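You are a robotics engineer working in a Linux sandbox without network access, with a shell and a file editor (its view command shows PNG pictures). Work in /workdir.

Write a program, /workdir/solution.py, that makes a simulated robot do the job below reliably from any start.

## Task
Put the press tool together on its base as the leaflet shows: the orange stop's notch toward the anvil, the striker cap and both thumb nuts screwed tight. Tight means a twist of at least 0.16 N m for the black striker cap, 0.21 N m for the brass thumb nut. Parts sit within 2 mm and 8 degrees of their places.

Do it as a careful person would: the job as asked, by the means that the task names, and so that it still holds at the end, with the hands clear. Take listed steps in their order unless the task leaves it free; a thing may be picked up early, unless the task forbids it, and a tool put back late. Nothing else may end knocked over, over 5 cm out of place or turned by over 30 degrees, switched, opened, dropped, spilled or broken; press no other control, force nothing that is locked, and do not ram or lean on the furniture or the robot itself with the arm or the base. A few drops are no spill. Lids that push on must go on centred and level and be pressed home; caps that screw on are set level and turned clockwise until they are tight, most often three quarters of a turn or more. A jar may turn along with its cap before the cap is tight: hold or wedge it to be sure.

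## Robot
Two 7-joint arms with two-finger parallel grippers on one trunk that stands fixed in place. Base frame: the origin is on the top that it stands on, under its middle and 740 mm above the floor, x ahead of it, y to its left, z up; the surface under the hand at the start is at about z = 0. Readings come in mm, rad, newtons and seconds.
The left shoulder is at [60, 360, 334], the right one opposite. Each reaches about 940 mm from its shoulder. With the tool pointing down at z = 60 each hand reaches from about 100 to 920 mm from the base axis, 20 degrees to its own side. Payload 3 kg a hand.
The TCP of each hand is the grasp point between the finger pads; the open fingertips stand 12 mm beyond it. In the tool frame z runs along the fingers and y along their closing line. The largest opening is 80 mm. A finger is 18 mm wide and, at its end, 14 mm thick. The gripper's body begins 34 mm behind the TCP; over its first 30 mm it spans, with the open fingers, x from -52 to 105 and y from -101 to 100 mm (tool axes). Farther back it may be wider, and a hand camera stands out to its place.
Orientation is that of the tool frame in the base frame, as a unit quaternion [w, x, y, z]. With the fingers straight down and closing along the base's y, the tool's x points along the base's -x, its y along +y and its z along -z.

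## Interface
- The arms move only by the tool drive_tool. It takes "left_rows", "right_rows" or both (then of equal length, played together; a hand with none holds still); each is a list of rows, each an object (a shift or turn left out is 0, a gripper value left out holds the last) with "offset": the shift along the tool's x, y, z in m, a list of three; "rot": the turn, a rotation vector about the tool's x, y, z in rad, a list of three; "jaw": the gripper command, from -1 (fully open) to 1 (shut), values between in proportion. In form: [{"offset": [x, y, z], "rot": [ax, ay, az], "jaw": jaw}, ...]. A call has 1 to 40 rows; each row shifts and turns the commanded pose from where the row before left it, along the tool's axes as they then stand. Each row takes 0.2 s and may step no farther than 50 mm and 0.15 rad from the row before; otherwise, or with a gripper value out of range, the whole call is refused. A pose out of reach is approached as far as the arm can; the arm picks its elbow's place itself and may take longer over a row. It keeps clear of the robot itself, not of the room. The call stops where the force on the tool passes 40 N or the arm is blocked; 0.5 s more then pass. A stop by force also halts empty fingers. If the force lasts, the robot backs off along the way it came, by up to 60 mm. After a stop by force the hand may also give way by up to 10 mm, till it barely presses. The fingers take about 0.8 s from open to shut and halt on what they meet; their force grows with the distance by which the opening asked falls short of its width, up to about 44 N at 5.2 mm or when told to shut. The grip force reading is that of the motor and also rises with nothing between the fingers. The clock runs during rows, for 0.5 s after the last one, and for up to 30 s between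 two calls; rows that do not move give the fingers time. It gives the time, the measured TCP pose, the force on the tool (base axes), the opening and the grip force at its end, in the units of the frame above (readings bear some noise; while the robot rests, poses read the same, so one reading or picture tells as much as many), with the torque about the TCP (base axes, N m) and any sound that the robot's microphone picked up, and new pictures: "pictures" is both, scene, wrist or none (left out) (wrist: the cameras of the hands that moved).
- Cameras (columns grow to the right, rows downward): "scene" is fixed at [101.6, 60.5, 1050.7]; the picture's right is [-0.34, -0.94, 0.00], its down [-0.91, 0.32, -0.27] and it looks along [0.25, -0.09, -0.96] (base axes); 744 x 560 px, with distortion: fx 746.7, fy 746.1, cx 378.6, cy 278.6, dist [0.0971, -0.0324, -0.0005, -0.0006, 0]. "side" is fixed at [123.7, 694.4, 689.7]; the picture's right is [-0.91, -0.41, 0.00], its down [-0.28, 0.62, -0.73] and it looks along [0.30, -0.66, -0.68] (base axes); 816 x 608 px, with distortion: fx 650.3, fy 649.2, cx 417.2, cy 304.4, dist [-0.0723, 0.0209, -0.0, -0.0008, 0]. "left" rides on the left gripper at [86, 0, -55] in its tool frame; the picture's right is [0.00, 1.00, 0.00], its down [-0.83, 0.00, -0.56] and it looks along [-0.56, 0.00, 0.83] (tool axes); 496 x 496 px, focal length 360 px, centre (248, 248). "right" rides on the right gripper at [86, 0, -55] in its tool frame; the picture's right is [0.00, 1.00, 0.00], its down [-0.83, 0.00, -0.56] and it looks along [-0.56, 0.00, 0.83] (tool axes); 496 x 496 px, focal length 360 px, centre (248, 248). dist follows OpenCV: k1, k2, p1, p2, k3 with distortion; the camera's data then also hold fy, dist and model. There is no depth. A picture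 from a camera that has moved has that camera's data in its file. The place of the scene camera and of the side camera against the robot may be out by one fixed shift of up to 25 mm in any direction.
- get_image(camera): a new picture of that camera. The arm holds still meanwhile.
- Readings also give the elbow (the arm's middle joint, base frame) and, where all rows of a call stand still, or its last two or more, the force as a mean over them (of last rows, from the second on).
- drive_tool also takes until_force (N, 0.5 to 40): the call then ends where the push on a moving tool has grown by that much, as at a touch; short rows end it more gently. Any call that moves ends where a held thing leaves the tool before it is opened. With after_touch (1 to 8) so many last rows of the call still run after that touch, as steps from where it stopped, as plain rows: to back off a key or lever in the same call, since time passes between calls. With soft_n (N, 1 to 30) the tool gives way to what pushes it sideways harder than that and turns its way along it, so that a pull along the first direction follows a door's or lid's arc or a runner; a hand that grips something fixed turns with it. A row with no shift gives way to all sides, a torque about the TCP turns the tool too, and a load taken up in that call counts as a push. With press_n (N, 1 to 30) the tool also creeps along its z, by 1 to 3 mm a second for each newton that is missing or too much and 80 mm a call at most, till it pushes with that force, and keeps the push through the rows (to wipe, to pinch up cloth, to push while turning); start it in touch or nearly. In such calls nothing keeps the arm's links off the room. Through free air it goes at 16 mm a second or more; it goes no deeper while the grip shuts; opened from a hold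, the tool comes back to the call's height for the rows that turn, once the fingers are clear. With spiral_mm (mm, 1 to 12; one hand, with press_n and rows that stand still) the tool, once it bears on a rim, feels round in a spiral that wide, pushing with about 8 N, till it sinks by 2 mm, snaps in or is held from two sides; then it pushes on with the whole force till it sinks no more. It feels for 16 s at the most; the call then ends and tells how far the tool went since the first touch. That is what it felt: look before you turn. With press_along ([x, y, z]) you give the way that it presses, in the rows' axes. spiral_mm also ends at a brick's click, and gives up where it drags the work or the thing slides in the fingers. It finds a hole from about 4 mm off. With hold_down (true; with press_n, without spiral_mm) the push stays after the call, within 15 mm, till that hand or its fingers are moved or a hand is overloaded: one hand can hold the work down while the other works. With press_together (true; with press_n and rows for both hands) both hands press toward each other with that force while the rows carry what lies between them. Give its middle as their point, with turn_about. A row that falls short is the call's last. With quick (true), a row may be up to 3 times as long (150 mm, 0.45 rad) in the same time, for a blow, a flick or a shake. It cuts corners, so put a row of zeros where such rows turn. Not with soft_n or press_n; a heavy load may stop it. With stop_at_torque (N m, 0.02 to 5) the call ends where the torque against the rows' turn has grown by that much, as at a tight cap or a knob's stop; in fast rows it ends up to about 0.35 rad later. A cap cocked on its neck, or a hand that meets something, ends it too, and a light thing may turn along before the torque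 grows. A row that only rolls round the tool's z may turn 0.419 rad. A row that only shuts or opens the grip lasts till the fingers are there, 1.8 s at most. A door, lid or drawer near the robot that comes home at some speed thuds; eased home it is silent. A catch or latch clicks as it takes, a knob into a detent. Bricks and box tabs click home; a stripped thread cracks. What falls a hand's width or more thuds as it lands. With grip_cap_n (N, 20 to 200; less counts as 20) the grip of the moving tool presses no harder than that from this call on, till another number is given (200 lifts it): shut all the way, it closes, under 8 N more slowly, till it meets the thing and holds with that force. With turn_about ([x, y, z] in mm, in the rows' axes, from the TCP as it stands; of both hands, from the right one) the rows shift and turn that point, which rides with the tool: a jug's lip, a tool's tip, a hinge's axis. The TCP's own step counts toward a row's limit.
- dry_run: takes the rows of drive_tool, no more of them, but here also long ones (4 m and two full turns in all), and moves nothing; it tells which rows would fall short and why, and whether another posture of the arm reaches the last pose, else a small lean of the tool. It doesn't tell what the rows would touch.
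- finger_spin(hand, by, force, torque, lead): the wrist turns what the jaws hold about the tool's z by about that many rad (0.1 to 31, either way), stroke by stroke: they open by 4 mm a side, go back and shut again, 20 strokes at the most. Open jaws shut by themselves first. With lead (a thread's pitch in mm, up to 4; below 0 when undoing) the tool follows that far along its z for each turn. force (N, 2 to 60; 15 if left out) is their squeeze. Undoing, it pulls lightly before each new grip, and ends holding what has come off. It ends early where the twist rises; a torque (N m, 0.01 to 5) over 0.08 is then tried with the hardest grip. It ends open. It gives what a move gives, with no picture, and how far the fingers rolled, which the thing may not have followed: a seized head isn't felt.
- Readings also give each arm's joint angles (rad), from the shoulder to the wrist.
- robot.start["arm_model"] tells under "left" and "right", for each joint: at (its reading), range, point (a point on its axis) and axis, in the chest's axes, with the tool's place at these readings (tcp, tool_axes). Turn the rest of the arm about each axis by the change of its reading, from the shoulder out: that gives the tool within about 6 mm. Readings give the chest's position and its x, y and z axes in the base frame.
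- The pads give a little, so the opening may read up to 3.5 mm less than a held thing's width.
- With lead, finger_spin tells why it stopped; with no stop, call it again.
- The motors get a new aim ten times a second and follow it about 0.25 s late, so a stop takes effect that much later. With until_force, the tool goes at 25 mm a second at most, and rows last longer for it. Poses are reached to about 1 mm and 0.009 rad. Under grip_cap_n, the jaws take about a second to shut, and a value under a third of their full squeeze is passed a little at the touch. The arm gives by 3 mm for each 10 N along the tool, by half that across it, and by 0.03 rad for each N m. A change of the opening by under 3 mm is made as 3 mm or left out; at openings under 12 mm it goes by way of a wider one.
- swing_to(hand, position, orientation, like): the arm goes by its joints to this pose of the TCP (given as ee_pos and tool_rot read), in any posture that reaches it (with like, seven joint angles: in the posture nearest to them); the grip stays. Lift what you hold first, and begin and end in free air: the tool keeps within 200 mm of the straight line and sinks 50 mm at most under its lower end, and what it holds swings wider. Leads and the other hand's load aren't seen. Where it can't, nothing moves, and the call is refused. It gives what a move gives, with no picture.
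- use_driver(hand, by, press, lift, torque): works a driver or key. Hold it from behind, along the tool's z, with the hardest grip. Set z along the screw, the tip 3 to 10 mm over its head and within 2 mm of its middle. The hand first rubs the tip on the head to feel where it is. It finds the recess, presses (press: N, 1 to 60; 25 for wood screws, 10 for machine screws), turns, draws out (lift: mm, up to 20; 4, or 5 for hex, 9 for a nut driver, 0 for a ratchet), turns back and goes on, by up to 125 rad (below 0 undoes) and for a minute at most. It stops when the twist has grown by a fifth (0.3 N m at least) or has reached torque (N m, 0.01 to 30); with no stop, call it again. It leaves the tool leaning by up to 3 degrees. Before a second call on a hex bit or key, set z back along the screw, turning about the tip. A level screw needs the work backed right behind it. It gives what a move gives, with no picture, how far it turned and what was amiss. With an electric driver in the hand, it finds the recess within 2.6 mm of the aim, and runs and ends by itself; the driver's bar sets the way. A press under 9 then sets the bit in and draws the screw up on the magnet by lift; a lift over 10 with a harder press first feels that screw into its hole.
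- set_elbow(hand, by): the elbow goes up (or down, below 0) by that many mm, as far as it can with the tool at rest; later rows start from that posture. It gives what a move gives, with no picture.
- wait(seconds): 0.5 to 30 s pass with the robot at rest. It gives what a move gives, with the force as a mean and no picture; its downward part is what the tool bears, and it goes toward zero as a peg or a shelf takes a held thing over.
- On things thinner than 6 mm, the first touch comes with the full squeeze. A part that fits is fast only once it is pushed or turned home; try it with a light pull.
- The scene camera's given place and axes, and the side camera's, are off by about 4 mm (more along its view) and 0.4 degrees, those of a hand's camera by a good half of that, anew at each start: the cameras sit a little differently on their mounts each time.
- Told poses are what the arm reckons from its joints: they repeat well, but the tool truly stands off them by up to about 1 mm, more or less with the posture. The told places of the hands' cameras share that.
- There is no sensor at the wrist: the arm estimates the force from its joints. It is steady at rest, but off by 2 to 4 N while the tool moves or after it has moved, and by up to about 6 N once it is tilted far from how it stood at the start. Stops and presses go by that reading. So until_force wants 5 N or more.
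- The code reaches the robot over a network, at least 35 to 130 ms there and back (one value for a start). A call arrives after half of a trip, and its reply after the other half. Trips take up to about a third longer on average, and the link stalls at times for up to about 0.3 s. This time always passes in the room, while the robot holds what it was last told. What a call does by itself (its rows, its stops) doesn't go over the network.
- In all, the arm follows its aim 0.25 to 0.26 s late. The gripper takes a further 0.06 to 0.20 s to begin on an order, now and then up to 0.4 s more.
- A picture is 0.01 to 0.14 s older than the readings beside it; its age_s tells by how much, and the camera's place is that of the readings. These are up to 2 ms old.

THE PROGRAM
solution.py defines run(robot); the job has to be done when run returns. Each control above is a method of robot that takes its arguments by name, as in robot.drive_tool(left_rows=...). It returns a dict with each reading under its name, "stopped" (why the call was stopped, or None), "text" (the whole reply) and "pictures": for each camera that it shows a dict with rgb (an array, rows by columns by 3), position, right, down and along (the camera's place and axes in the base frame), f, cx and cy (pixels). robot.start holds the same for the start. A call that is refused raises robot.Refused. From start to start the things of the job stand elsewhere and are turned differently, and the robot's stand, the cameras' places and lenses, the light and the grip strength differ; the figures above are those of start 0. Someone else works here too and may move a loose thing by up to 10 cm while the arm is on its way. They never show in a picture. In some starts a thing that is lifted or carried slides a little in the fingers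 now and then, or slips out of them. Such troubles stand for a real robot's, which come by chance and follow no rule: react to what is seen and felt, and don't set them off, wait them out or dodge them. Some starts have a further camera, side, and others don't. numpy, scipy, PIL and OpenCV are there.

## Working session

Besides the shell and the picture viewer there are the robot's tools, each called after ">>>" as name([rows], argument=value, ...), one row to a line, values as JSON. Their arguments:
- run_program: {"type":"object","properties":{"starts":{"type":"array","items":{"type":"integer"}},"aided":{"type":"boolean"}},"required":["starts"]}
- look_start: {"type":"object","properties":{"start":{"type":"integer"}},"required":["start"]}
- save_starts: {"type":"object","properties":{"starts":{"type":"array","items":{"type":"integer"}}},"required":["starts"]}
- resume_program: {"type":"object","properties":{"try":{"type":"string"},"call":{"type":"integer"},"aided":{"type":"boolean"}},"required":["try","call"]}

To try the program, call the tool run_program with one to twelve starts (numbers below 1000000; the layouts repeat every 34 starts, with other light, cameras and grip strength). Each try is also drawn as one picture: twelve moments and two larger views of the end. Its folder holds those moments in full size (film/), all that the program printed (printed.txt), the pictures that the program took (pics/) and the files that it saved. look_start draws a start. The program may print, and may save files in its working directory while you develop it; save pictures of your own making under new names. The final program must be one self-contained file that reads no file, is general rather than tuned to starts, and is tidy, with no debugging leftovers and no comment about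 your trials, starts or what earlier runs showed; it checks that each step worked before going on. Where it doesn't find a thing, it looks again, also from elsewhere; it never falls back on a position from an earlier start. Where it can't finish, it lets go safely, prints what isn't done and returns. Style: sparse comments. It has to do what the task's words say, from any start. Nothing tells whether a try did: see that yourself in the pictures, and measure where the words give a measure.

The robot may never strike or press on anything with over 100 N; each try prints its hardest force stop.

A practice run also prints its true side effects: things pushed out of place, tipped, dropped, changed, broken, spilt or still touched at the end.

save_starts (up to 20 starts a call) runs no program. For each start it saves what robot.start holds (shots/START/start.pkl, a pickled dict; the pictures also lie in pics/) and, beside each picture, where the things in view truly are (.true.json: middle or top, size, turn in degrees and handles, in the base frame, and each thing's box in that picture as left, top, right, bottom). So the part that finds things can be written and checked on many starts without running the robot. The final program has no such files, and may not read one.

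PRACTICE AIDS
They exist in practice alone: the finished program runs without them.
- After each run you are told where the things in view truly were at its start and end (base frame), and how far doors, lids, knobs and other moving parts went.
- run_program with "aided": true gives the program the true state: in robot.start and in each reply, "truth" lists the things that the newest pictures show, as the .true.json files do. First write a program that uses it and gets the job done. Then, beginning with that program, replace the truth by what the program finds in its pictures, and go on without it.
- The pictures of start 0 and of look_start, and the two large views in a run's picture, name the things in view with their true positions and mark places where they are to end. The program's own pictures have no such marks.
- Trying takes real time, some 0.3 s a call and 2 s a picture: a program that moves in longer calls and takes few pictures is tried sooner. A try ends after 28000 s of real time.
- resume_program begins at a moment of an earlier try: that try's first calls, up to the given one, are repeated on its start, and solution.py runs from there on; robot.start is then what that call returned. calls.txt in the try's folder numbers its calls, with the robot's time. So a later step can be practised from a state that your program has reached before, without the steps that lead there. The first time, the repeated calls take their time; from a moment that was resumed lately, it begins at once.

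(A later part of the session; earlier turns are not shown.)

```bash
cd /workdir && wc -l src/* && cat src/00_head.py src/10_shapes.py
```

```text
   112 src/00_head.py
   199 src/10_shapes.py
   102 src/20_arm.py
   243 src/25_plan.py
   187 src/30_picture.py
   157 src/40_hand.py
   114 src/45_rig.py
   347 src/50_find.py
   206 src/60_carry.py
   512 src/70_job.py
  2179 total
"""Puts the press tool together on its base, in the leaflet's order.

Lengths are in mm and angles in rad, in the robot's base frame unless a name says otherwise.
"""
import collections
import contextlib
import copy
import functools
import heapq
import itertools

import cv2
import numpy as np
from scipy import fft
from scipy.spatial.transform import Rotation

UP = np.array([0.0, 0.0, 1.0])
TOOL_DOWN = np.diag([-1.0, 1.0, -1.0])


class Trouble(Exception):
    """A step that did not work out."""


class Hopeless(Exception):
    """A step that is not worth another try."""


def vec(*values):
    return np.array(values, float)


def unit(v):
    return v / np.maximum(np.linalg.norm(v, axis=-1, keepdims=True), 1e-9)


def wrap(angle, period=2 * np.pi):
    return (angle + period / 2) % period - period / 2


def axis_turn(angle, i, j):
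    angle = np.asarray(angle, float)
    rot = np.zeros(angle.shape + (3, 3))
    rot[..., 3 - i - j, 3 - i - j] = 1
    rot[..., i, i] = rot[..., j, j] = np.cos(angle)
    rot[..., j, i] = np.sin(angle)
    rot[..., i, j] = -rot[..., j, i]
    return rot


def rot_x(angle):
    return axis_turn(angle, 1, 2)


def rot_y(angle):
    return axis_turn(angle, 2, 0)


def rot_z(angle):
    return axis_turn(angle, 0, 1)


def from_rotvec(v):
    return Rotation.from_rotvec(v).as_matrix()


def to_rotvec(rot):
    return Rotation.from_matrix(rot).as_rotvec()


def apply(rot, v):
    return (rot @ np.asarray(v, float)[..., None])[..., 0]


class Pose:
    """A place and a turn; `a @ b` chains poses and `a(points)` carries points out of a's frame."""

    def __init__(self, pos=(0, 0, 0), rot=None):
        self.pos = np.array(pos, float)
        self.rot = np.eye(3) if rot is None else np.array(rot, float)

    def __matmul__(self, other):
        return Pose(self(other.pos), self.rot @ other.rot)

    def __call__(self, points):
        return np.asarray(points, float) @ self.rot.T + self.pos

    def inverse(self):
        return Pose(-self.rot.T @ self.pos, self.rot.T)

    def moved(self, shift):
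        return Pose(self.pos + shift, self.rot)

    def toward(self, other, share):
        turn = from_rotvec(share * to_rotvec(self.rot.T @ other.rot))
        return Pose(self.pos + share * (other.pos - self.pos), self.rot @ turn)

    def apart(self, other):
        """Distance and angle to another pose."""
        return np.linalg.norm(other.pos - self.pos), np.linalg.norm(to_rotvec(self.rot.T @ other.rot))

    @property
    def yaw(self):
        return np.arctan2(self.rot[1, 0], self.rot[0, 0])

    @property
    def tilt(self):
        return np.arccos(np.clip(self.rot[2, 2], -1, 1))


def flat_pose(x, y, z=0.0, yaw=0.0):
    return Pose((x, y, z), rot_z(yaw))


# ---------------------------------------------------------------- shapes

class Solid:
    """An upright prism whose outline is a rectangle with round corners, or a circle."""

    def __init__(self, half_x, half_y, corner, z0, z1, x=0.0, y=0.0, bevel=0.5):
        self.centre = vec(x, y, (z0 + z1) / 2)
        self.half = vec(half_x, half_y, (z1 - z0) / 2)
        self.corner, self.bevel, self.z0, self.z1 = corner, bevel, z0, z1
        self.round = corner == half_x == half_y

    def distance(self, points):
        d = np.abs(points - self.centre) - self.half
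        dx, dy, dz = d[..., 0] + self.corner, d[..., 1] + self.corner, d[..., 2]
        side = np.hypot(np.maximum(dx, 0), np.maximum(dy, 0)) + np.minimum(np.maximum(dx, dy), 0) - self.corner
        return np.hypot(np.maximum(side, 0), np.maximum(dz, 0)) + np.minimum(np.maximum(side, dz), 0)

    def hides(self, points, eye, grow):
        """Which points lie in or behind the solid, grown by a margin, as seen from the eye."""
        start, ray = points - self.centre, eye - points + 1e-9
        half = self.half + grow - (0 if self.round else 0.3 * self.corner * vec(1, 1, 0))
        a, b = (-half - start) / ray, (half - start) / ray
        enter = functools.reduce(np.maximum, np.minimum(a, b).T, 0)
        leave = functools.reduce(np.minimum, np.maximum(a, b).T, 1)
        hidden = enter < leave
        if self.round:
            nearest = -(start[:, :2] * ray[:, :2]).sum(1) / (ray[:, :2] ** 2).sum(1)
            at = start + np.clip(nearest, enter, np.maximum(enter, leave))[:, None] * ray
            hidden &= np.hypot(at[:, 0], at[:, 1]) < half[0]
        return hidden

    @functools.lru_cache(maxsize=256)
    def outline(self, step):
        """Points round the outline at z = 0, with their outward normals."""
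        core = self.half[:2] - self.corner
        points, normals = [], []
        for k, signs in enumerate(((1, 1), (-1, 1), (-1, -1), (1, -1))):
            count = max(int(self.corner * np.pi / 2 / step + 0.5), 5 if self.round else 1)
            angle = (k + (np.arange(count) + 0.5) / count) * np.pi / 2
            arc = np.c_[np.cos(angle), np.sin(angle)]
            count = int(2 * core[k % 2] / step)
            out = rot_z((k + 1) * np.pi / 2)[:2, 0]
            run = np.outer((np.arange(count) + 0.5) / max(count, 1) * 2 * core[k % 2], (-out[1], out[0]))
            points += [core * signs + self.corner * arc, core * signs + self.corner * out + run]
            normals += [arc, np.tile(out, (count, 1))]
        points, normals = np.concatenate(points) + self.centre[:2], np.concatenate(normals)
        return np.c_[points, np.zeros(len(points))], np.c_[normals, np.zeros(len(points))]

    def silhouette(self, eye, step):
        """Points and tangents of the outer contour as seen from the eye."""
        ring, out = self.outline(step)
        facing = ((eye - ring) * out).sum(1)
        points, tangents = [], []
        for z, up in ((self.z1, 1), (self.z0, -1)):
            height = (eye[2] - z) * up
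            on = facing * height < 0
            normal = unit(abs(height) * out[on] + np.abs(facing[on, None]) * up * UP)
            points.append(ring[on] + z * UP + self.bevel * (normal - out[on] - up * UP))
            tangents.append(np.cross(UP, out[on]))
        away = np.hypot(*(eye - self.centre)[:2])
        if self.round and away > self.corner:
            bearing = np.arctan2(*(eye - self.centre)[1::-1])
            view = max(away / np.linalg.norm(eye - self.centre), 0.2)
            heights = np.arange(self.z0 + 1.5, self.z1 - 1, step / view)
            for side in (1, -1):
                foot = self.centre * (1, 1, 0) + self.corner * rot_z(bearing + side * np.arccos(self.corner / away))[:, 0]
                points.append(foot + np.outer(heights, UP))
                tangents.append(np.tile(UP, (len(heights), 1)))
        return np.concatenate(points), np.concatenate(tangents)


def drum(radius, z0, z1, x=0.0, y=0.0, bevel=0.5):
    return Solid(radius, radius, radius, z0, z1, x, y, bevel)


def rim(solid, step=2.0):
    ring, out = solid.outline(step)
    return ring + solid.z1 * UP, np.cross(UP, out)


def circle(radius, z, x=0.0, y=0.0):
    return rim(drum(radius, z, z, x, y))


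def stroke(*corners, step=2.0):
    points, tangents = [], []
    for a, b in zip(np.array(corners[:-1], float), np.array(corners[1:], float)):
        count = max(int(np.linalg.norm(b - a) / step), 2)
        points.append(a + np.outer((np.arange(count) + 0.5) / count, b - a))
        tangents.append(np.tile(unit(b - a), (count, 1)))
    return np.concatenate(points), np.concatenate(tangents)


class Shape:
    """Solids, and marks on them such as the rims of holes. The origin is the middle of the foot."""

    def __init__(self, solids, marks=(), step=2.0, cut=None):
        self.solids, self.marks, self.step, self.cut = solids, marks, step, cut
        self.height = max((s.z1 for s in solids), default=0)
        self.radius = max((np.hypot(*s.centre[:2]) + np.hypot(*(s.half[:2] - s.corner)) + s.corner
                           for s in solids), default=0)
        self.round = all(s.round and not s.centre[:2].any() for s in solids)

    def distance(self, points):
        return np.min([s.distance(points) for s in self.solids], axis=0)

    def corners(self):
        return np.concatenate([s.outline(8.0)[0] + z * UP for s in self.solids for z in (s.z0, s.z1)])

    def hides(self, points, eye, grow):
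        hidden = np.zeros(len(points), bool)
        for s in self.solids:
            hidden |= s.hides(points, eye, grow)
        return hidden

    def edges(self, eye):
        """Points and tangents of the edges that the eye sees."""
        parts = [s.silhouette(eye, self.step) for s in self.solids] + list(self.marks)
        points, tangents = (np.concatenate(column) for column in zip(*parts))
        shown = ~self.hides(points, eye, -0.9)
        if self.cut:
            shown &= self.cut.distance(points) > 0
        return points[shown], tangents[shown]


POST_X, POST_TOP, BASE_TOP = 60.0, 122.0, 24.0
DOWEL_X, DOWEL_Y = 24.0, 36.0
BLOCK_HOLES, RACK_TOP = (-46.0, -6.0, 34.0), 14.0

SHAPES = {
    "base": Shape(
        [Solid(85, 52, 6.3, 0, BASE_TOP, bevel=1.2)]
        + [drum(r, z0, z1, s * POST_X) for s in (1, -1) for r, z0, z1 in ((8, BASE_TOP, 101), (4.9, 101, POST_TOP - 0.5))],
        [stroke((-25, -36, BASE_TOP), (25, -36, BASE_TOP), (0, -48, BASE_TOP), (-25, -36, BASE_TOP)),
         rim(Solid(84.6, 51.6, 6, 0, BASE_TOP - 0.4), 4.0), circle(16.5, BASE_TOP)]
        + [circle(5.4, BASE_TOP, s * DOWEL_X, DOWEL_Y) for s in (1, -1)], step=3.0, cut=Solid(90, 60, 0, -1, 10)),
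    "anvil": Shape([drum(14.9, 0, 22, bevel=0.8)], [circle(9.5, 22)]),
    "dowel": Shape([drum(3.95, 0, 34, bevel=1.0)], [circle(3.6, 34)], step=1.2),
    "stop": Shape([Solid(35.9, 10.8, 0.5, 0, 12, bevel=0.2)],
                  [stroke((-11.5, -10.3, z), (0, -1.5, z), (11.5, -10.3, z)) for z in (0, 12)]
                  + [circle(5.1, z, s * DOWEL_X, 2) for s in (1, -1) for z in (0, 12)], cut=Solid(12, 0.7, 0, -1, 13, y=-11.1)),
    "collar": Shape([drum(12.9, 0, 26, bevel=0.8)], [circle(9.1, z) for z in (0, 26)]),
    "stripper": Shape([Solid(78, 18, 7, 0, 8)], [circle(7.6, 8)] + [circle(9.5, 8, s * POST_X) for s in (1, -1)], step=3.0),
    "spring": Shape([drum(12.8, 0.6, 32, bevel=0.1)], [circle(8.6, z) for z in (0.6, 32)]),
    "plate": Shape([Solid(80, 22.9, 7.6, 0, 14), drum(13.8, 14, 20, bevel=1.2)],
                   [circle(11.3, 20)] + [circle(9.4, 14, s * POST_X) for s in (1, -1)], step=3.0),
    "punch": Shape([drum(5.9, 0, 52.5), drum(9.9, 52.5, 67)], [circle(9.6, 67)], step=1.5),
    "cap": Shape([drum(18.9, 0, 20, bevel=1.3), drum(9, 20, 32, bevel=1.0)], [circle(14.3, 0)]),
    "nut": Shape([drum(15.9, 5, 16), drum(9, 0, 5)], [circle(5.5, z) for z in (0, 16)]),
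    "block": Shape([Solid(70, 23, 3.3, 0, 20)], [circle(6, 20, x) for x in BLOCK_HOLES], step=3.0),
    "rack": Shape([Solid(6, 105, 0.5, 0, 14, x=s * 30) for s in (1, -1)]
                  + [Solid(24, 6, 0.5, 0, 8, y=s * 90) for s in (1, -1)], step=4.0),
    "leaflet": Shape([Solid(210, 148.5, 0.5, -4, 0, y=148.5)], step=8.0),
}
LEAFLET_LEAN = np.radians(62)

# The ways in which a part may lie: upright first, then as it may be left after slipping from the fingers.
ON_SIDE, ON_HEAD = rot_y(np.pi / 2), rot_y(np.pi)
FALLS = {"dowel": [ON_SIDE], "collar": [ON_SIDE], "spring": [ON_SIDE], "punch": [rot_y(np.pi / 2 - 0.076), ON_HEAD],
         "anvil": [ON_SIDE, ON_HEAD], "nut": [ON_SIDE, ON_HEAD], "cap": [ON_SIDE, rot_y(2.24), ON_HEAD],
         "stop": [ON_SIDE @ rot_z(np.pi / 2), ON_SIDE @ rot_z(-np.pi / 2)]}
LIES = {kind: [np.eye(3)] + FALLS.get(kind, []) for kind in SHAPES}


def resting(kind, rot):
    """The pose in which a part, turned so, touches the table with its middle over the origin."""
    shape = SHAPES[kind]
    return Pose(np.r_[-shape.height / 2 * rot[:2, 2], -(shape.corners @ rot[2]).min()], rot)


class Thing:
    """A shape somewhere in the room; `doubt` is the margin that the arms keep to it."""

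    def __init__(self, kind, pose, doubt=2.0, shape=None):
        self.kind, self.pose, self.doubt = kind, pose, doubt
        self.shape = shape or SHAPES[kind]

    @property
    def middle(self):
        return self.pose(self.shape.height / 2 * UP)

    @property
    def lie(self):
        return int(np.argmax([rot[2] @ self.pose.rot[2] for rot in LIES[self.kind]]))

    @property
    def slant(self):
        """How far it is tilted out of its lie."""
        return np.arccos(min(LIES[self.kind][self.lie][2] @ self.pose.rot[2], 1))

    def distance(self, points):
        return self.shape.distance(self.pose.inverse()(points)) - self.doubt

    def hides(self, points, eye, grow=1.0):
        inverse = self.pose.inverse()
        return self.shape.hides(inverse(points), inverse(eye), grow)
```

```bash
cd /workdir && cat src/20_arm.py src/25_plan.py
```

```text
# ---------------------------------------------------------------- arm kinematics

UPPER_ARM = vec(82.5, 0, 316)
FOREARM = vec(-82.5, 0, 384)
WRIST_TO_TCP = vec(-88, 0, 207)

# Balls round the links: the joint whose frame carries each, its centre there and its radius.
SHOULDER_BALLS = [(0, 0, y, 0, 58) for y in (-72, -25, 25, 72)] + [(0, 0, -45, -75, 55), (1, 0, 45, 75, 55)]
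UPPER_BALLS = ([(2, 0, 0, z, 57) for z in (120, 165, 210)] + [(2, 40, 35, 265, 55)]
               + [(3, 0, y, 0, 56) for y in (-55, 0, 55)] + [(3, -45, -30, 50, 55)])
FORE_BALLS = ([(3, -82.5, 0, z, 57) for z in (110, 160)] + [(4, 0, -35, -175, 52)]
              + [(4, 0, -80, z, 36) for z in (-140, -100, -60)])
WRIST_BALLS = ([(4, 0, y, 0, 50) for y in (-80, -40, 5)] + [(5, -45, 0, 0, 48)]
               + [(5, -88, 0, z, 47) for z in (-35, 5, 45, 75)])
LINK_BALLS = np.array(SHOULDER_BALLS + UPPER_BALLS + FORE_BALLS + WRIST_BALLS, float)
FIRST_UPPER = len(SHOULDER_BALLS)
FIRST_FORE = FIRST_UPPER + len(UPPER_BALLS)
FIRST_WRIST = FIRST_FORE + len(FORE_BALLS)


class Arm:
    """Kinematics of one arm. Postures use the right arm's signs and may come in batches."""

    def __init__(self, model, chest):
        self.shoulder = np.add(chest, model["point"][0])
        side = np.sign(model["axis"][0][2])
        self.signs = vec(side, 1, side, 1, side, 1, side)
        self.low, self.high = np.sort(np.array(model["range"]) * self.signs[:, None], axis=1).T
        self.shunned = np.zeros((0, 7))

    def frames(self, q):
        """Places and turns of the seven joints; the last is the tool's."""
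        rots = [rot_z(q[..., 0])]
        for i in range(1, 7):
            rots.append(rots[-1] @ (rot_y if i % 2 else rot_z)(q[..., i]))
        elbow = self.shoulder + rots[2] @ UPPER_ARM
        wrist = elbow + rots[3] @ FOREARM
        shoulder = np.broadcast_to(self.shoulder, elbow.shape)
        places = [shoulder, shoulder, shoulder, elbow, wrist, wrist, wrist + rots[5] @ WRIST_TO_TCP]
        return np.stack(places, -2), np.stack(rots, -3)

    def tool(self, q):
        places, rots = self.frames(q)
        return Pose(places[6], rots[6])

    def balls(self, q):
        places, rots = self.frames(q)
        joint = LINK_BALLS[:, 0].astype(int)
        return places[..., joint, :] + apply(rots[..., joint, :, :], LINK_BALLS[:, 1:4])

    def slack(self, q):
        return np.minimum(q - self.low, self.high - q).min(-1)

    def postures(self, pose, step=0.05):
        """All postures that reach a pose, sampled along the last joint."""
        q7 = np.tile(np.arange(self.low[6], self.high[6], step), 2)
        branch = np.repeat([1, -1], len(q7) // 2)
        rot6 = pose.rot @ rot_z(-q7)
        span = apply(rot6.transpose(0, 2, 1), pose.pos - self.shoulder) - WRIST_TO_TCP
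        upper, fore = np.linalg.norm(UPPER_ARM), np.linalg.norm(FOREARM)
        straight = np.arctan2(UPPER_ARM[0], UPPER_ARM[2]) - np.arctan2(FOREARM[0], FOREARM[2])
        with np.errstate(invalid="ignore"):
            q4 = straight + np.arccos(((span ** 2).sum(1) - upper ** 2 - fore ** 2) / (2 * upper * fore))
            span4 = rot_y(-q4) @ UPPER_ARM + FOREARM
            q6 = branch * np.arccos(span4[:, 2] / np.hypot(span[:, 0], span[:, 2]))
        q6 = wrap(q6 - np.arctan2(span[:, 0], span[:, 2]))
        span5 = apply(rot_y(q6), span)
        q5 = wrap(np.arctan2(span4[:, 1], span4[:, 0]) - np.arctan2(span5[:, 1], span5[:, 0]))
        rot3 = rot6 @ rot_y(-q6) @ rot_z(-q5) @ rot_y(-q4)
        found = []
        for s in (1, -1):
            q1 = np.arctan2(s * rot3[:, 1, 2], s * rot3[:, 0, 2])
            q2 = s * np.arccos(np.clip(rot3[:, 2, 2], -1, 1))
            q3 = np.arctan2(s * rot3[:, 2, 1], -s * rot3[:, 2, 0])
            found.append(np.stack([q1, q2, q3, q4, q5, q6, q7], 1))
        found = np.concatenate(found)
        found = found[np.isfinite(found).all(1)]
        return found[self.slack(found) > 0]

    def follow(self, q, pose):
        """The postures nearest to q that reach a nearby pose, and which of them do."""
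        for _ in range(5):
            places, rots = self.frames(q)
            miss = np.c_[(pose.pos - places[:, 6]) / 300, to_rotvec(pose.rot @ rots[:, 6].transpose(0, 2, 1))]
            if np.abs(miss).max() < 2e-3:
                break
            axes = np.stack([rots[:, i, :, 1 if i % 2 else 2] for i in range(7)], 1)
            slopes = np.concatenate([np.cross(axes, places[:, 6:] - places) / 300, axes], -1)
            gram = slopes.transpose(0, 2, 1) @ slopes + 1e-4 * np.eye(6)
            q = q + np.clip((slopes @ np.linalg.solve(gram, miss[..., None]))[..., 0], -0.3, 0.3)
        return q, np.abs(miss).max(1) < 2e-3

    def hops(self, a, b):
        """Cuts the straight way between two postures into parts on which the tool moves and tilts evenly."""
        share = np.linspace(0, 1, 9)[:, None]
        places, rots = (values[:, 6] for values in self.frames(a + share * (b - a)))
        bulge, sway = (np.linalg.norm(v - v[0] - share * (v[-1] - v[0]), axis=1).max() for v in (places, rots[:, 2]))
        if bulge < 30 and sway < 0.14:
            return [b]
        return self.hops(a, (a + b) / 2) + self.hops((a + b) / 2, b)


# ---------------------------------------------------------------- clearance and planning

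def box_balls(x, y, z, radius, spacing):
    """Balls that line the faces of a box given by its three spans."""
    axes = [np.linspace(lo + radius, hi - radius, max(int(np.ceil((hi - lo - 2 * radius) / spacing)), 1) + 1)
            for lo, hi in map(sorted, (x, y, z))]
    grid = np.stack(np.meshgrid(*axes), -1).reshape(-1, 3)
    grid = grid[((grid == grid.min(0)) | (grid == grid.max(0))).any(1)]
    return np.c_[grid, np.full(len(grid), radius)]


HAND_BODY = np.concatenate([
    box_balls((-21, 21), (-103, 103), (-52, -34), 7, 9),
    box_balls((-22, 22), (-103, 103), (-118, -44), 21, 14),
    box_balls((-32, 32), (-45, 45), (-125, -70), 24, 16),
    box_balls((-52, -28), (-16, 16), (-83, -44), 2, 8),
    box_balls((75, 111), (-16, 16), (-86, -49), 4, 8),
    [(x, 0, -95 + (x - 28) * 0.39, 8) for x in range(28, 85, 6)]])
HAND_CORE = np.array([(0, y, z, 24) for y in (-80, -40, 0, 40, 80) for z in (-55, -92)]
                     + [(93, 0, -67, 22), (55, 0, -84, 10), (-40, 0, -62, 22), (0, 0, -10, 24)], float)
HAND_MIDDLE, HAND_RADIUS = vec(0, 0, -50), 135.0
FAR = 40.0


@functools.lru_cache(maxsize=64)
def finger_balls(gap):
    return np.concatenate([box_balls((-half, half), (s * (gap / 2 + inner), s * (gap / 2 + outer)), z, 2, 6) for s in (1, -1)
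                           for half, inner, outer, z in ((9, 0, 15, (-5, 12)), (10, 6, 21, (-14, -4)), (10.5, 10, 27, (-34, -13)))])


def hand_balls(gap, load=None):
    """The hand in the tool's frame, with a held thing whose pose is given in that frame."""
    held = [np.c_[load.pose(load.shape.corners), np.zeros(len(load.shape.corners))]] if load else []
    return np.concatenate([HAND_BODY, finger_balls(gap)] + held)


def fixture(solids, pose, doubt):
    return Thing("fixture", pose, doubt, Shape(solids))


def arm_mount(shoulder, doubt):
    return fixture([drum(74, 0, 135), drum(62, 0, 270), Solid(75, 92, 25, 0, 15, x=-78), Solid(70, 70, 25, 0, 95, x=-75)],
                   flat_pose(*shoulder[:2]), doubt)


def both_mounts(doubt):
    return [arm_mount((60, y), doubt) for y in (360, -360)]


MAST = [fixture([drum(50, 0, 80), Solid(82, 27, 4, 96, 118, x=-8)], Pose(), 10.0),
        fixture([Solid(17, 17, 3, 0, 720)], Pose((0, 0, 116), rot_y(-0.2)), 14.0),
        fixture([Solid(60, 110, 10, 810, 920, x=-130)], Pose(), 14.0)]


class Room:
    """What is known of the table: its bounds and the things on it."""

    def __init__(self):
        self.right_wall, self.back_wall = -490.0, 690.0
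        self.things = []

    def of(self, kind):
        return [t for t in self.things if t.kind == kind]

    def wall_gap(self, points):
        return np.minimum(points[..., 1] - self.right_wall, self.back_wall - points[..., 0])

    def workable(self, points):
        """Which points of the top are far enough from its edges and from the robot for a hand to get there."""
        inside = (self.wall_gap(points) > 30) & (points[..., 0] > -20) & (points[..., 1] < 720)
        return inside & np.all([t.distance(points) > 0 for t in MAST[:1] + both_mounts(20.0)], axis=0)


def body_balls(arm, q):
    return np.r_[np.c_[arm.balls(q), LINK_BALLS[:, 4]], np.c_[arm.tool(q)(HAND_CORE[:, :3]), HAND_CORE[:, 3]]]


PARKED = [vec(turn, back, 0, bend, 0, wrist, 0) for back, bend, wrist in ((-0.35, 1.75, 1.5), (-0.45, 1.0, 1.9))
          for turn in (0, -0.7, 0.7, -1.4, 1.4)]


class Obstacles:
    """The solids of some things, each with an upright box round it for a quick first test."""

    def __init__(self, things):
        pairs = [(thing, solid) for thing in things for solid in thing.shape.solids]
        self.solids = [(thing.pose.inverse(), solid, thing.doubt) for thing, solid in pairs]
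        self.centres = np.array([thing.pose(solid.centre) for thing, solid in pairs])
        self.halves = np.array([np.abs(thing.pose.rot) @ solid.half + thing.doubt + FAR for thing, solid in pairs])

    def gap(self, points, radii):
        """The least distance of each batch of balls, or FAR."""
        flat, sizes = points.reshape(-1, 3), np.tile(radii, len(points))
        low, high = (np.ascontiguousarray(flat.T) + s * sizes for s in (-1, 1))
        first, last, gaps = self.centres - self.halves, self.centres + self.halves, np.full(len(flat), FAR)
        for k in np.flatnonzero(((first < high.max(1)) & (last > low.min(1))).all(1)):
            near = np.flatnonzero(((first[k, :, None] < high) & (last[k, :, None] > low)).all(0))
            if len(near):
                inverse, solid, doubt = self.solids[k]
                gaps[near] = np.minimum(gaps[near], solid.distance(inverse(flat[near])) - doubt - sizes[near])
        return gaps.reshape(len(points), -1).min(1)


class Planner:
    """Finds postures and ways for one arm. With no posture given, the other arm is taken to make way."""

    def __init__(self, arm, room, other_arm, other_q=None, skip=()):
        self.arm, self.room = arm, room
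        self.mount = Obstacles([arm_mount(arm.shoulder, 25.0)])
        self.obstacles = Obstacles(MAST + [arm_mount(other_arm.shoulder, 29.0)] + [t for t in room.things if t not in skip])
        self.other = body_balls(other_arm, PARKED[0])[:FIRST_UPPER + 3] if other_q is None else body_balls(other_arm, other_q)
        self.other[:FIRST_UPPER, 3] += 17

    def other_gap(self, points):
        squares = (points ** 2).sum(-1)[..., None] - 2 * points @ self.other[:, :3].T + (self.other[:, :3] ** 2).sum(1)
        return (np.sqrt(np.maximum(squares, 0)) - self.other[:, 3]).min(-1) - 24

    def hand_gap(self, places, rots, balls):
        """Clearance of the hand at a batch of tool poses; the table counts only when it is touched."""
        points, radii = places[:, None] + balls[:, :3] @ rots.transpose(0, 2, 1), balls[:, 3]
        over_table = (points[..., 2] - radii).min(1)
        gap = np.minimum(self.obstacles.gap(points, radii), self.mount.gap(points, radii))
        gap = np.minimum(gap, (self.room.wall_gap(points) - radii).min(1))
        near = self.other_gap(places + rots @ HAND_MIDDLE) < HAND_RADIUS + gap
        gap[near] = np.minimum(gap[near], (self.other_gap(points[near]) - radii).min(1))
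        return np.where(over_table < -0.01, over_table, gap)

    def arm_gap(self, q):
        """Clearance of the links at a batch of postures, from the room and from the robot."""
        centres, radii = self.arm.balls(q), LINK_BALLS[:, 4]
        moving, sizes = centres[:, FIRST_UPPER:], radii[FIRST_UPPER:]
        gap = (np.min([self.room.wall_gap(moving), moving[..., 2] - 30, self.other_gap(moving)], axis=0) - sizes).min(1)
        gap = np.min([gap, self.obstacles.gap(moving, sizes), self.mount.gap(centres[:, FIRST_FORE:], radii[FIRST_FORE:])], axis=0)
        places, rots = self.arm.frames(q)
        ends = np.concatenate([centres[:, FIRST_WRIST:], places[:, 6:] + HAND_CORE[:, :3] @ rots[:, 6].transpose(0, 2, 1)], 1)
        near = slice(0, FIRST_UPPER + 3)
        apart = np.linalg.norm(ends[:, :, None] - centres[:, None, near], axis=-1)
        own = apart - np.r_[radii[FIRST_WRIST:], HAND_CORE[:, 3]][:, None] - radii[near]
        return np.minimum(gap, (own - np.where(np.arange(near.stop) < FIRST_UPPER, 27, 10)).min((1, 2)))

    def gap(self, q, balls):
        places, rots = self.arm.frames(q)
        return np.minimum(self.arm_gap(q), self.hand_gap(places[:, 6], rots[:, 6], balls))

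    def strain(self, q, gap=FAR):
        """How awkward postures are."""
        twisted = 0.35 * np.abs(q[:, 2]) + 0.45 * np.abs(q[:, 4]) + 0.15 * np.abs(q[:, 0])
        stretched = 2 * np.maximum(1.0 - q[:, 3], 0)
        cramped = 8 * np.maximum(0.25 - self.arm.slack(q), 0) + 3 * np.maximum(-0.6 - q[:, 1], 0) + 0.04 * (FAR - gap)
        return twisted + stretched + cramped + 4 * (np.abs(q[:, None] - self.arm.shunned).max(-1) < 0.5).sum(1)

    def fit_postures(self, pose):
        q = self.arm.postures(pose, 0.03)
        return q[(self.arm.slack(q) > 0.05) & (q[:, 3] > 0.62)]

    def least_cost(self, pose, now):
        """About the least that it can cost to reach a pose."""
        q = self.fit_postures(pose)
        return (self.strain(q) + 0.08 * np.abs(q - now).sum(1)).min(initial=np.inf)

    def reach(self, poses, balls, now, limit):
        """The cost and the first posture of the best way to run through poses, or None if it is over the limit."""
        steps = [poses[0]]
        for a, b in zip(poses, poses[1:]):
            length, angle = a.apart(b)
            count = int(max(length / 35, angle / 0.3)) + 1
            steps += [a.toward(b, (i + 1) / count) for i in range(count)]
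        hand = self.hand_gap(np.array([p.pos for p in steps]), np.array([p.rot for p in steps]), balls).min()
        if hand < 0:
            return None
        tightness = 3 / (1.5 + hand)
        q = self.fit_postures(steps[-1])
        q = q[self.strain(q) + tightness < limit]
        cost = np.zeros(len(q))
        for pose in steps[::-1]:
            if not len(q):
                return None
            q, good = self.arm.follow(q, pose)
            gap = self.arm_gap(q)
            cost = np.maximum(cost, self.strain(q, gap))
            order = np.argsort(cost)
            order = order[(good & (gap > 0) & (self.arm.slack(q) > 0.05) & (cost + tightness < limit))[order]]
            keep = np.r_[order[:6], order[6::max(len(order) // 14, 1)]]
            q, cost = q[keep], cost[keep]
        cost = cost + 0.08 * np.abs(q - now).sum(1) + tightness
        return (cost.min(), q[cost.argmin()]) if (cost < limit).any() else None

    def swing_is_clear(self, a, b, balls, margins):
        """Whether the straight way between two postures is clear and keeps the tool near its chord."""
        share = np.linspace(0, 1, int(np.abs(b - a).max() / 0.05) + 3)
        q = a + share[:, None] * (b - a)
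        places = self.arm.frames(q)[0][:, 6]
        chord = places[0] + share[:, None] * (places[-1] - places[0])
        if np.linalg.norm(places - chord, axis=1).max() > 170 or places[:, 2].min() < places[[0, -1], 2].min() - 35:
            return False
        travel = np.abs(b - a).max() * share
        wanted = np.minimum(np.minimum(margins[0] - 2 + 12 * travel, margins[1] - 2 + 12 * travel[::-1]), 14)
        return all((self.gap(q[k::3], balls) > wanted[k::3]).all() for k in (1, 2, 0))

    def waypoints(self, start, goal, spread, rng):
        """Postures over both ends and strewn about the way between them, half of them tilted like the ends."""
        share = np.r_[0, 1, np.clip(rng.uniform(-0.1, 1.1, 60), 0, 1)][:, None]
        q = start + share * (goal - start)
        q[2:] += rng.normal(0, spread, (60, 7)) * (0.7, 0.5, 0.7, 0.5, 1.0, 0.6, 0.7)
        places, rots = (values[:, 6] for values in self.arm.frames(q))
        up = apply(rots, unit(rots[0, 2] + share * (rots[1, 2] - rots[0, 2])))
        places[2:, 2] = np.maximum(places[:2, 2].min(), 110) + spread * 200 * rng.random(60)
        places[:2, 2] += spread * 130
        tidy = self.arm.follow(q, Pose(places, from_rotvec(np.cross(up, UP)) @ rots))[0]
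        q = np.r_[tidy[:2], rng.permutation(np.r_[tidy[2:32], q[32:]])]
        q = np.clip(q, self.arm.low + 0.07, self.arm.high - 0.07)
        return q[self.arm.frames(q)[0][:, 6, 2] > 70]

    def route(self, start, goal, balls, rng):
        """Postures to swing through from start to goal, or None."""
        nodes, blocked = np.array([start, goal]), set()
        for spread in (0, 0.4, 0.25, 0.9, 1.6):
            if spread:
                extra = self.waypoints(start, goal, spread, rng)
                nodes = np.r_[nodes, extra[self.gap(extra, balls) > 10][:26]]
            margins = self.gap(nodes, balls)
            places, rots = (values[:, 6] for values in self.arm.frames(nodes))
            toll = 0.4 + np.maximum(places[:, 2] - max(places[:2, 2].max(), 150), 0) / 200
            toll += 2 * np.linalg.norm(rots[:, None, 2] - rots[:2, 2], axis=-1).min(1)
            length = np.linalg.norm(nodes[:, None] - nodes, axis=-1)
            queue, done, budget = [(length[0, 1], 0.0, (0,))], set(), len(blocked) + 200
            while queue and len(blocked) < budget:
                _, spent, path = heapq.heappop(queue)
                last, hop = path[-1], list(path[-2:])
                if last in done or path[-2:] in blocked:
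                    continue
                if last and not self.swing_is_clear(*nodes[hop], balls, margins[hop]):
                    blocked.add(path[-2:])
                    continue
                if last == 1:
                    return list(nodes[list(path[1:])])
                done.add(last)
                for n in set(range(len(nodes))) - done:
                    cost = spent + length[last, n] + toll[n] * (n != 1)
                    heapq.heappush(queue, (cost + 1.5 * length[n, 1], cost, path + (n,)))
        return None
```

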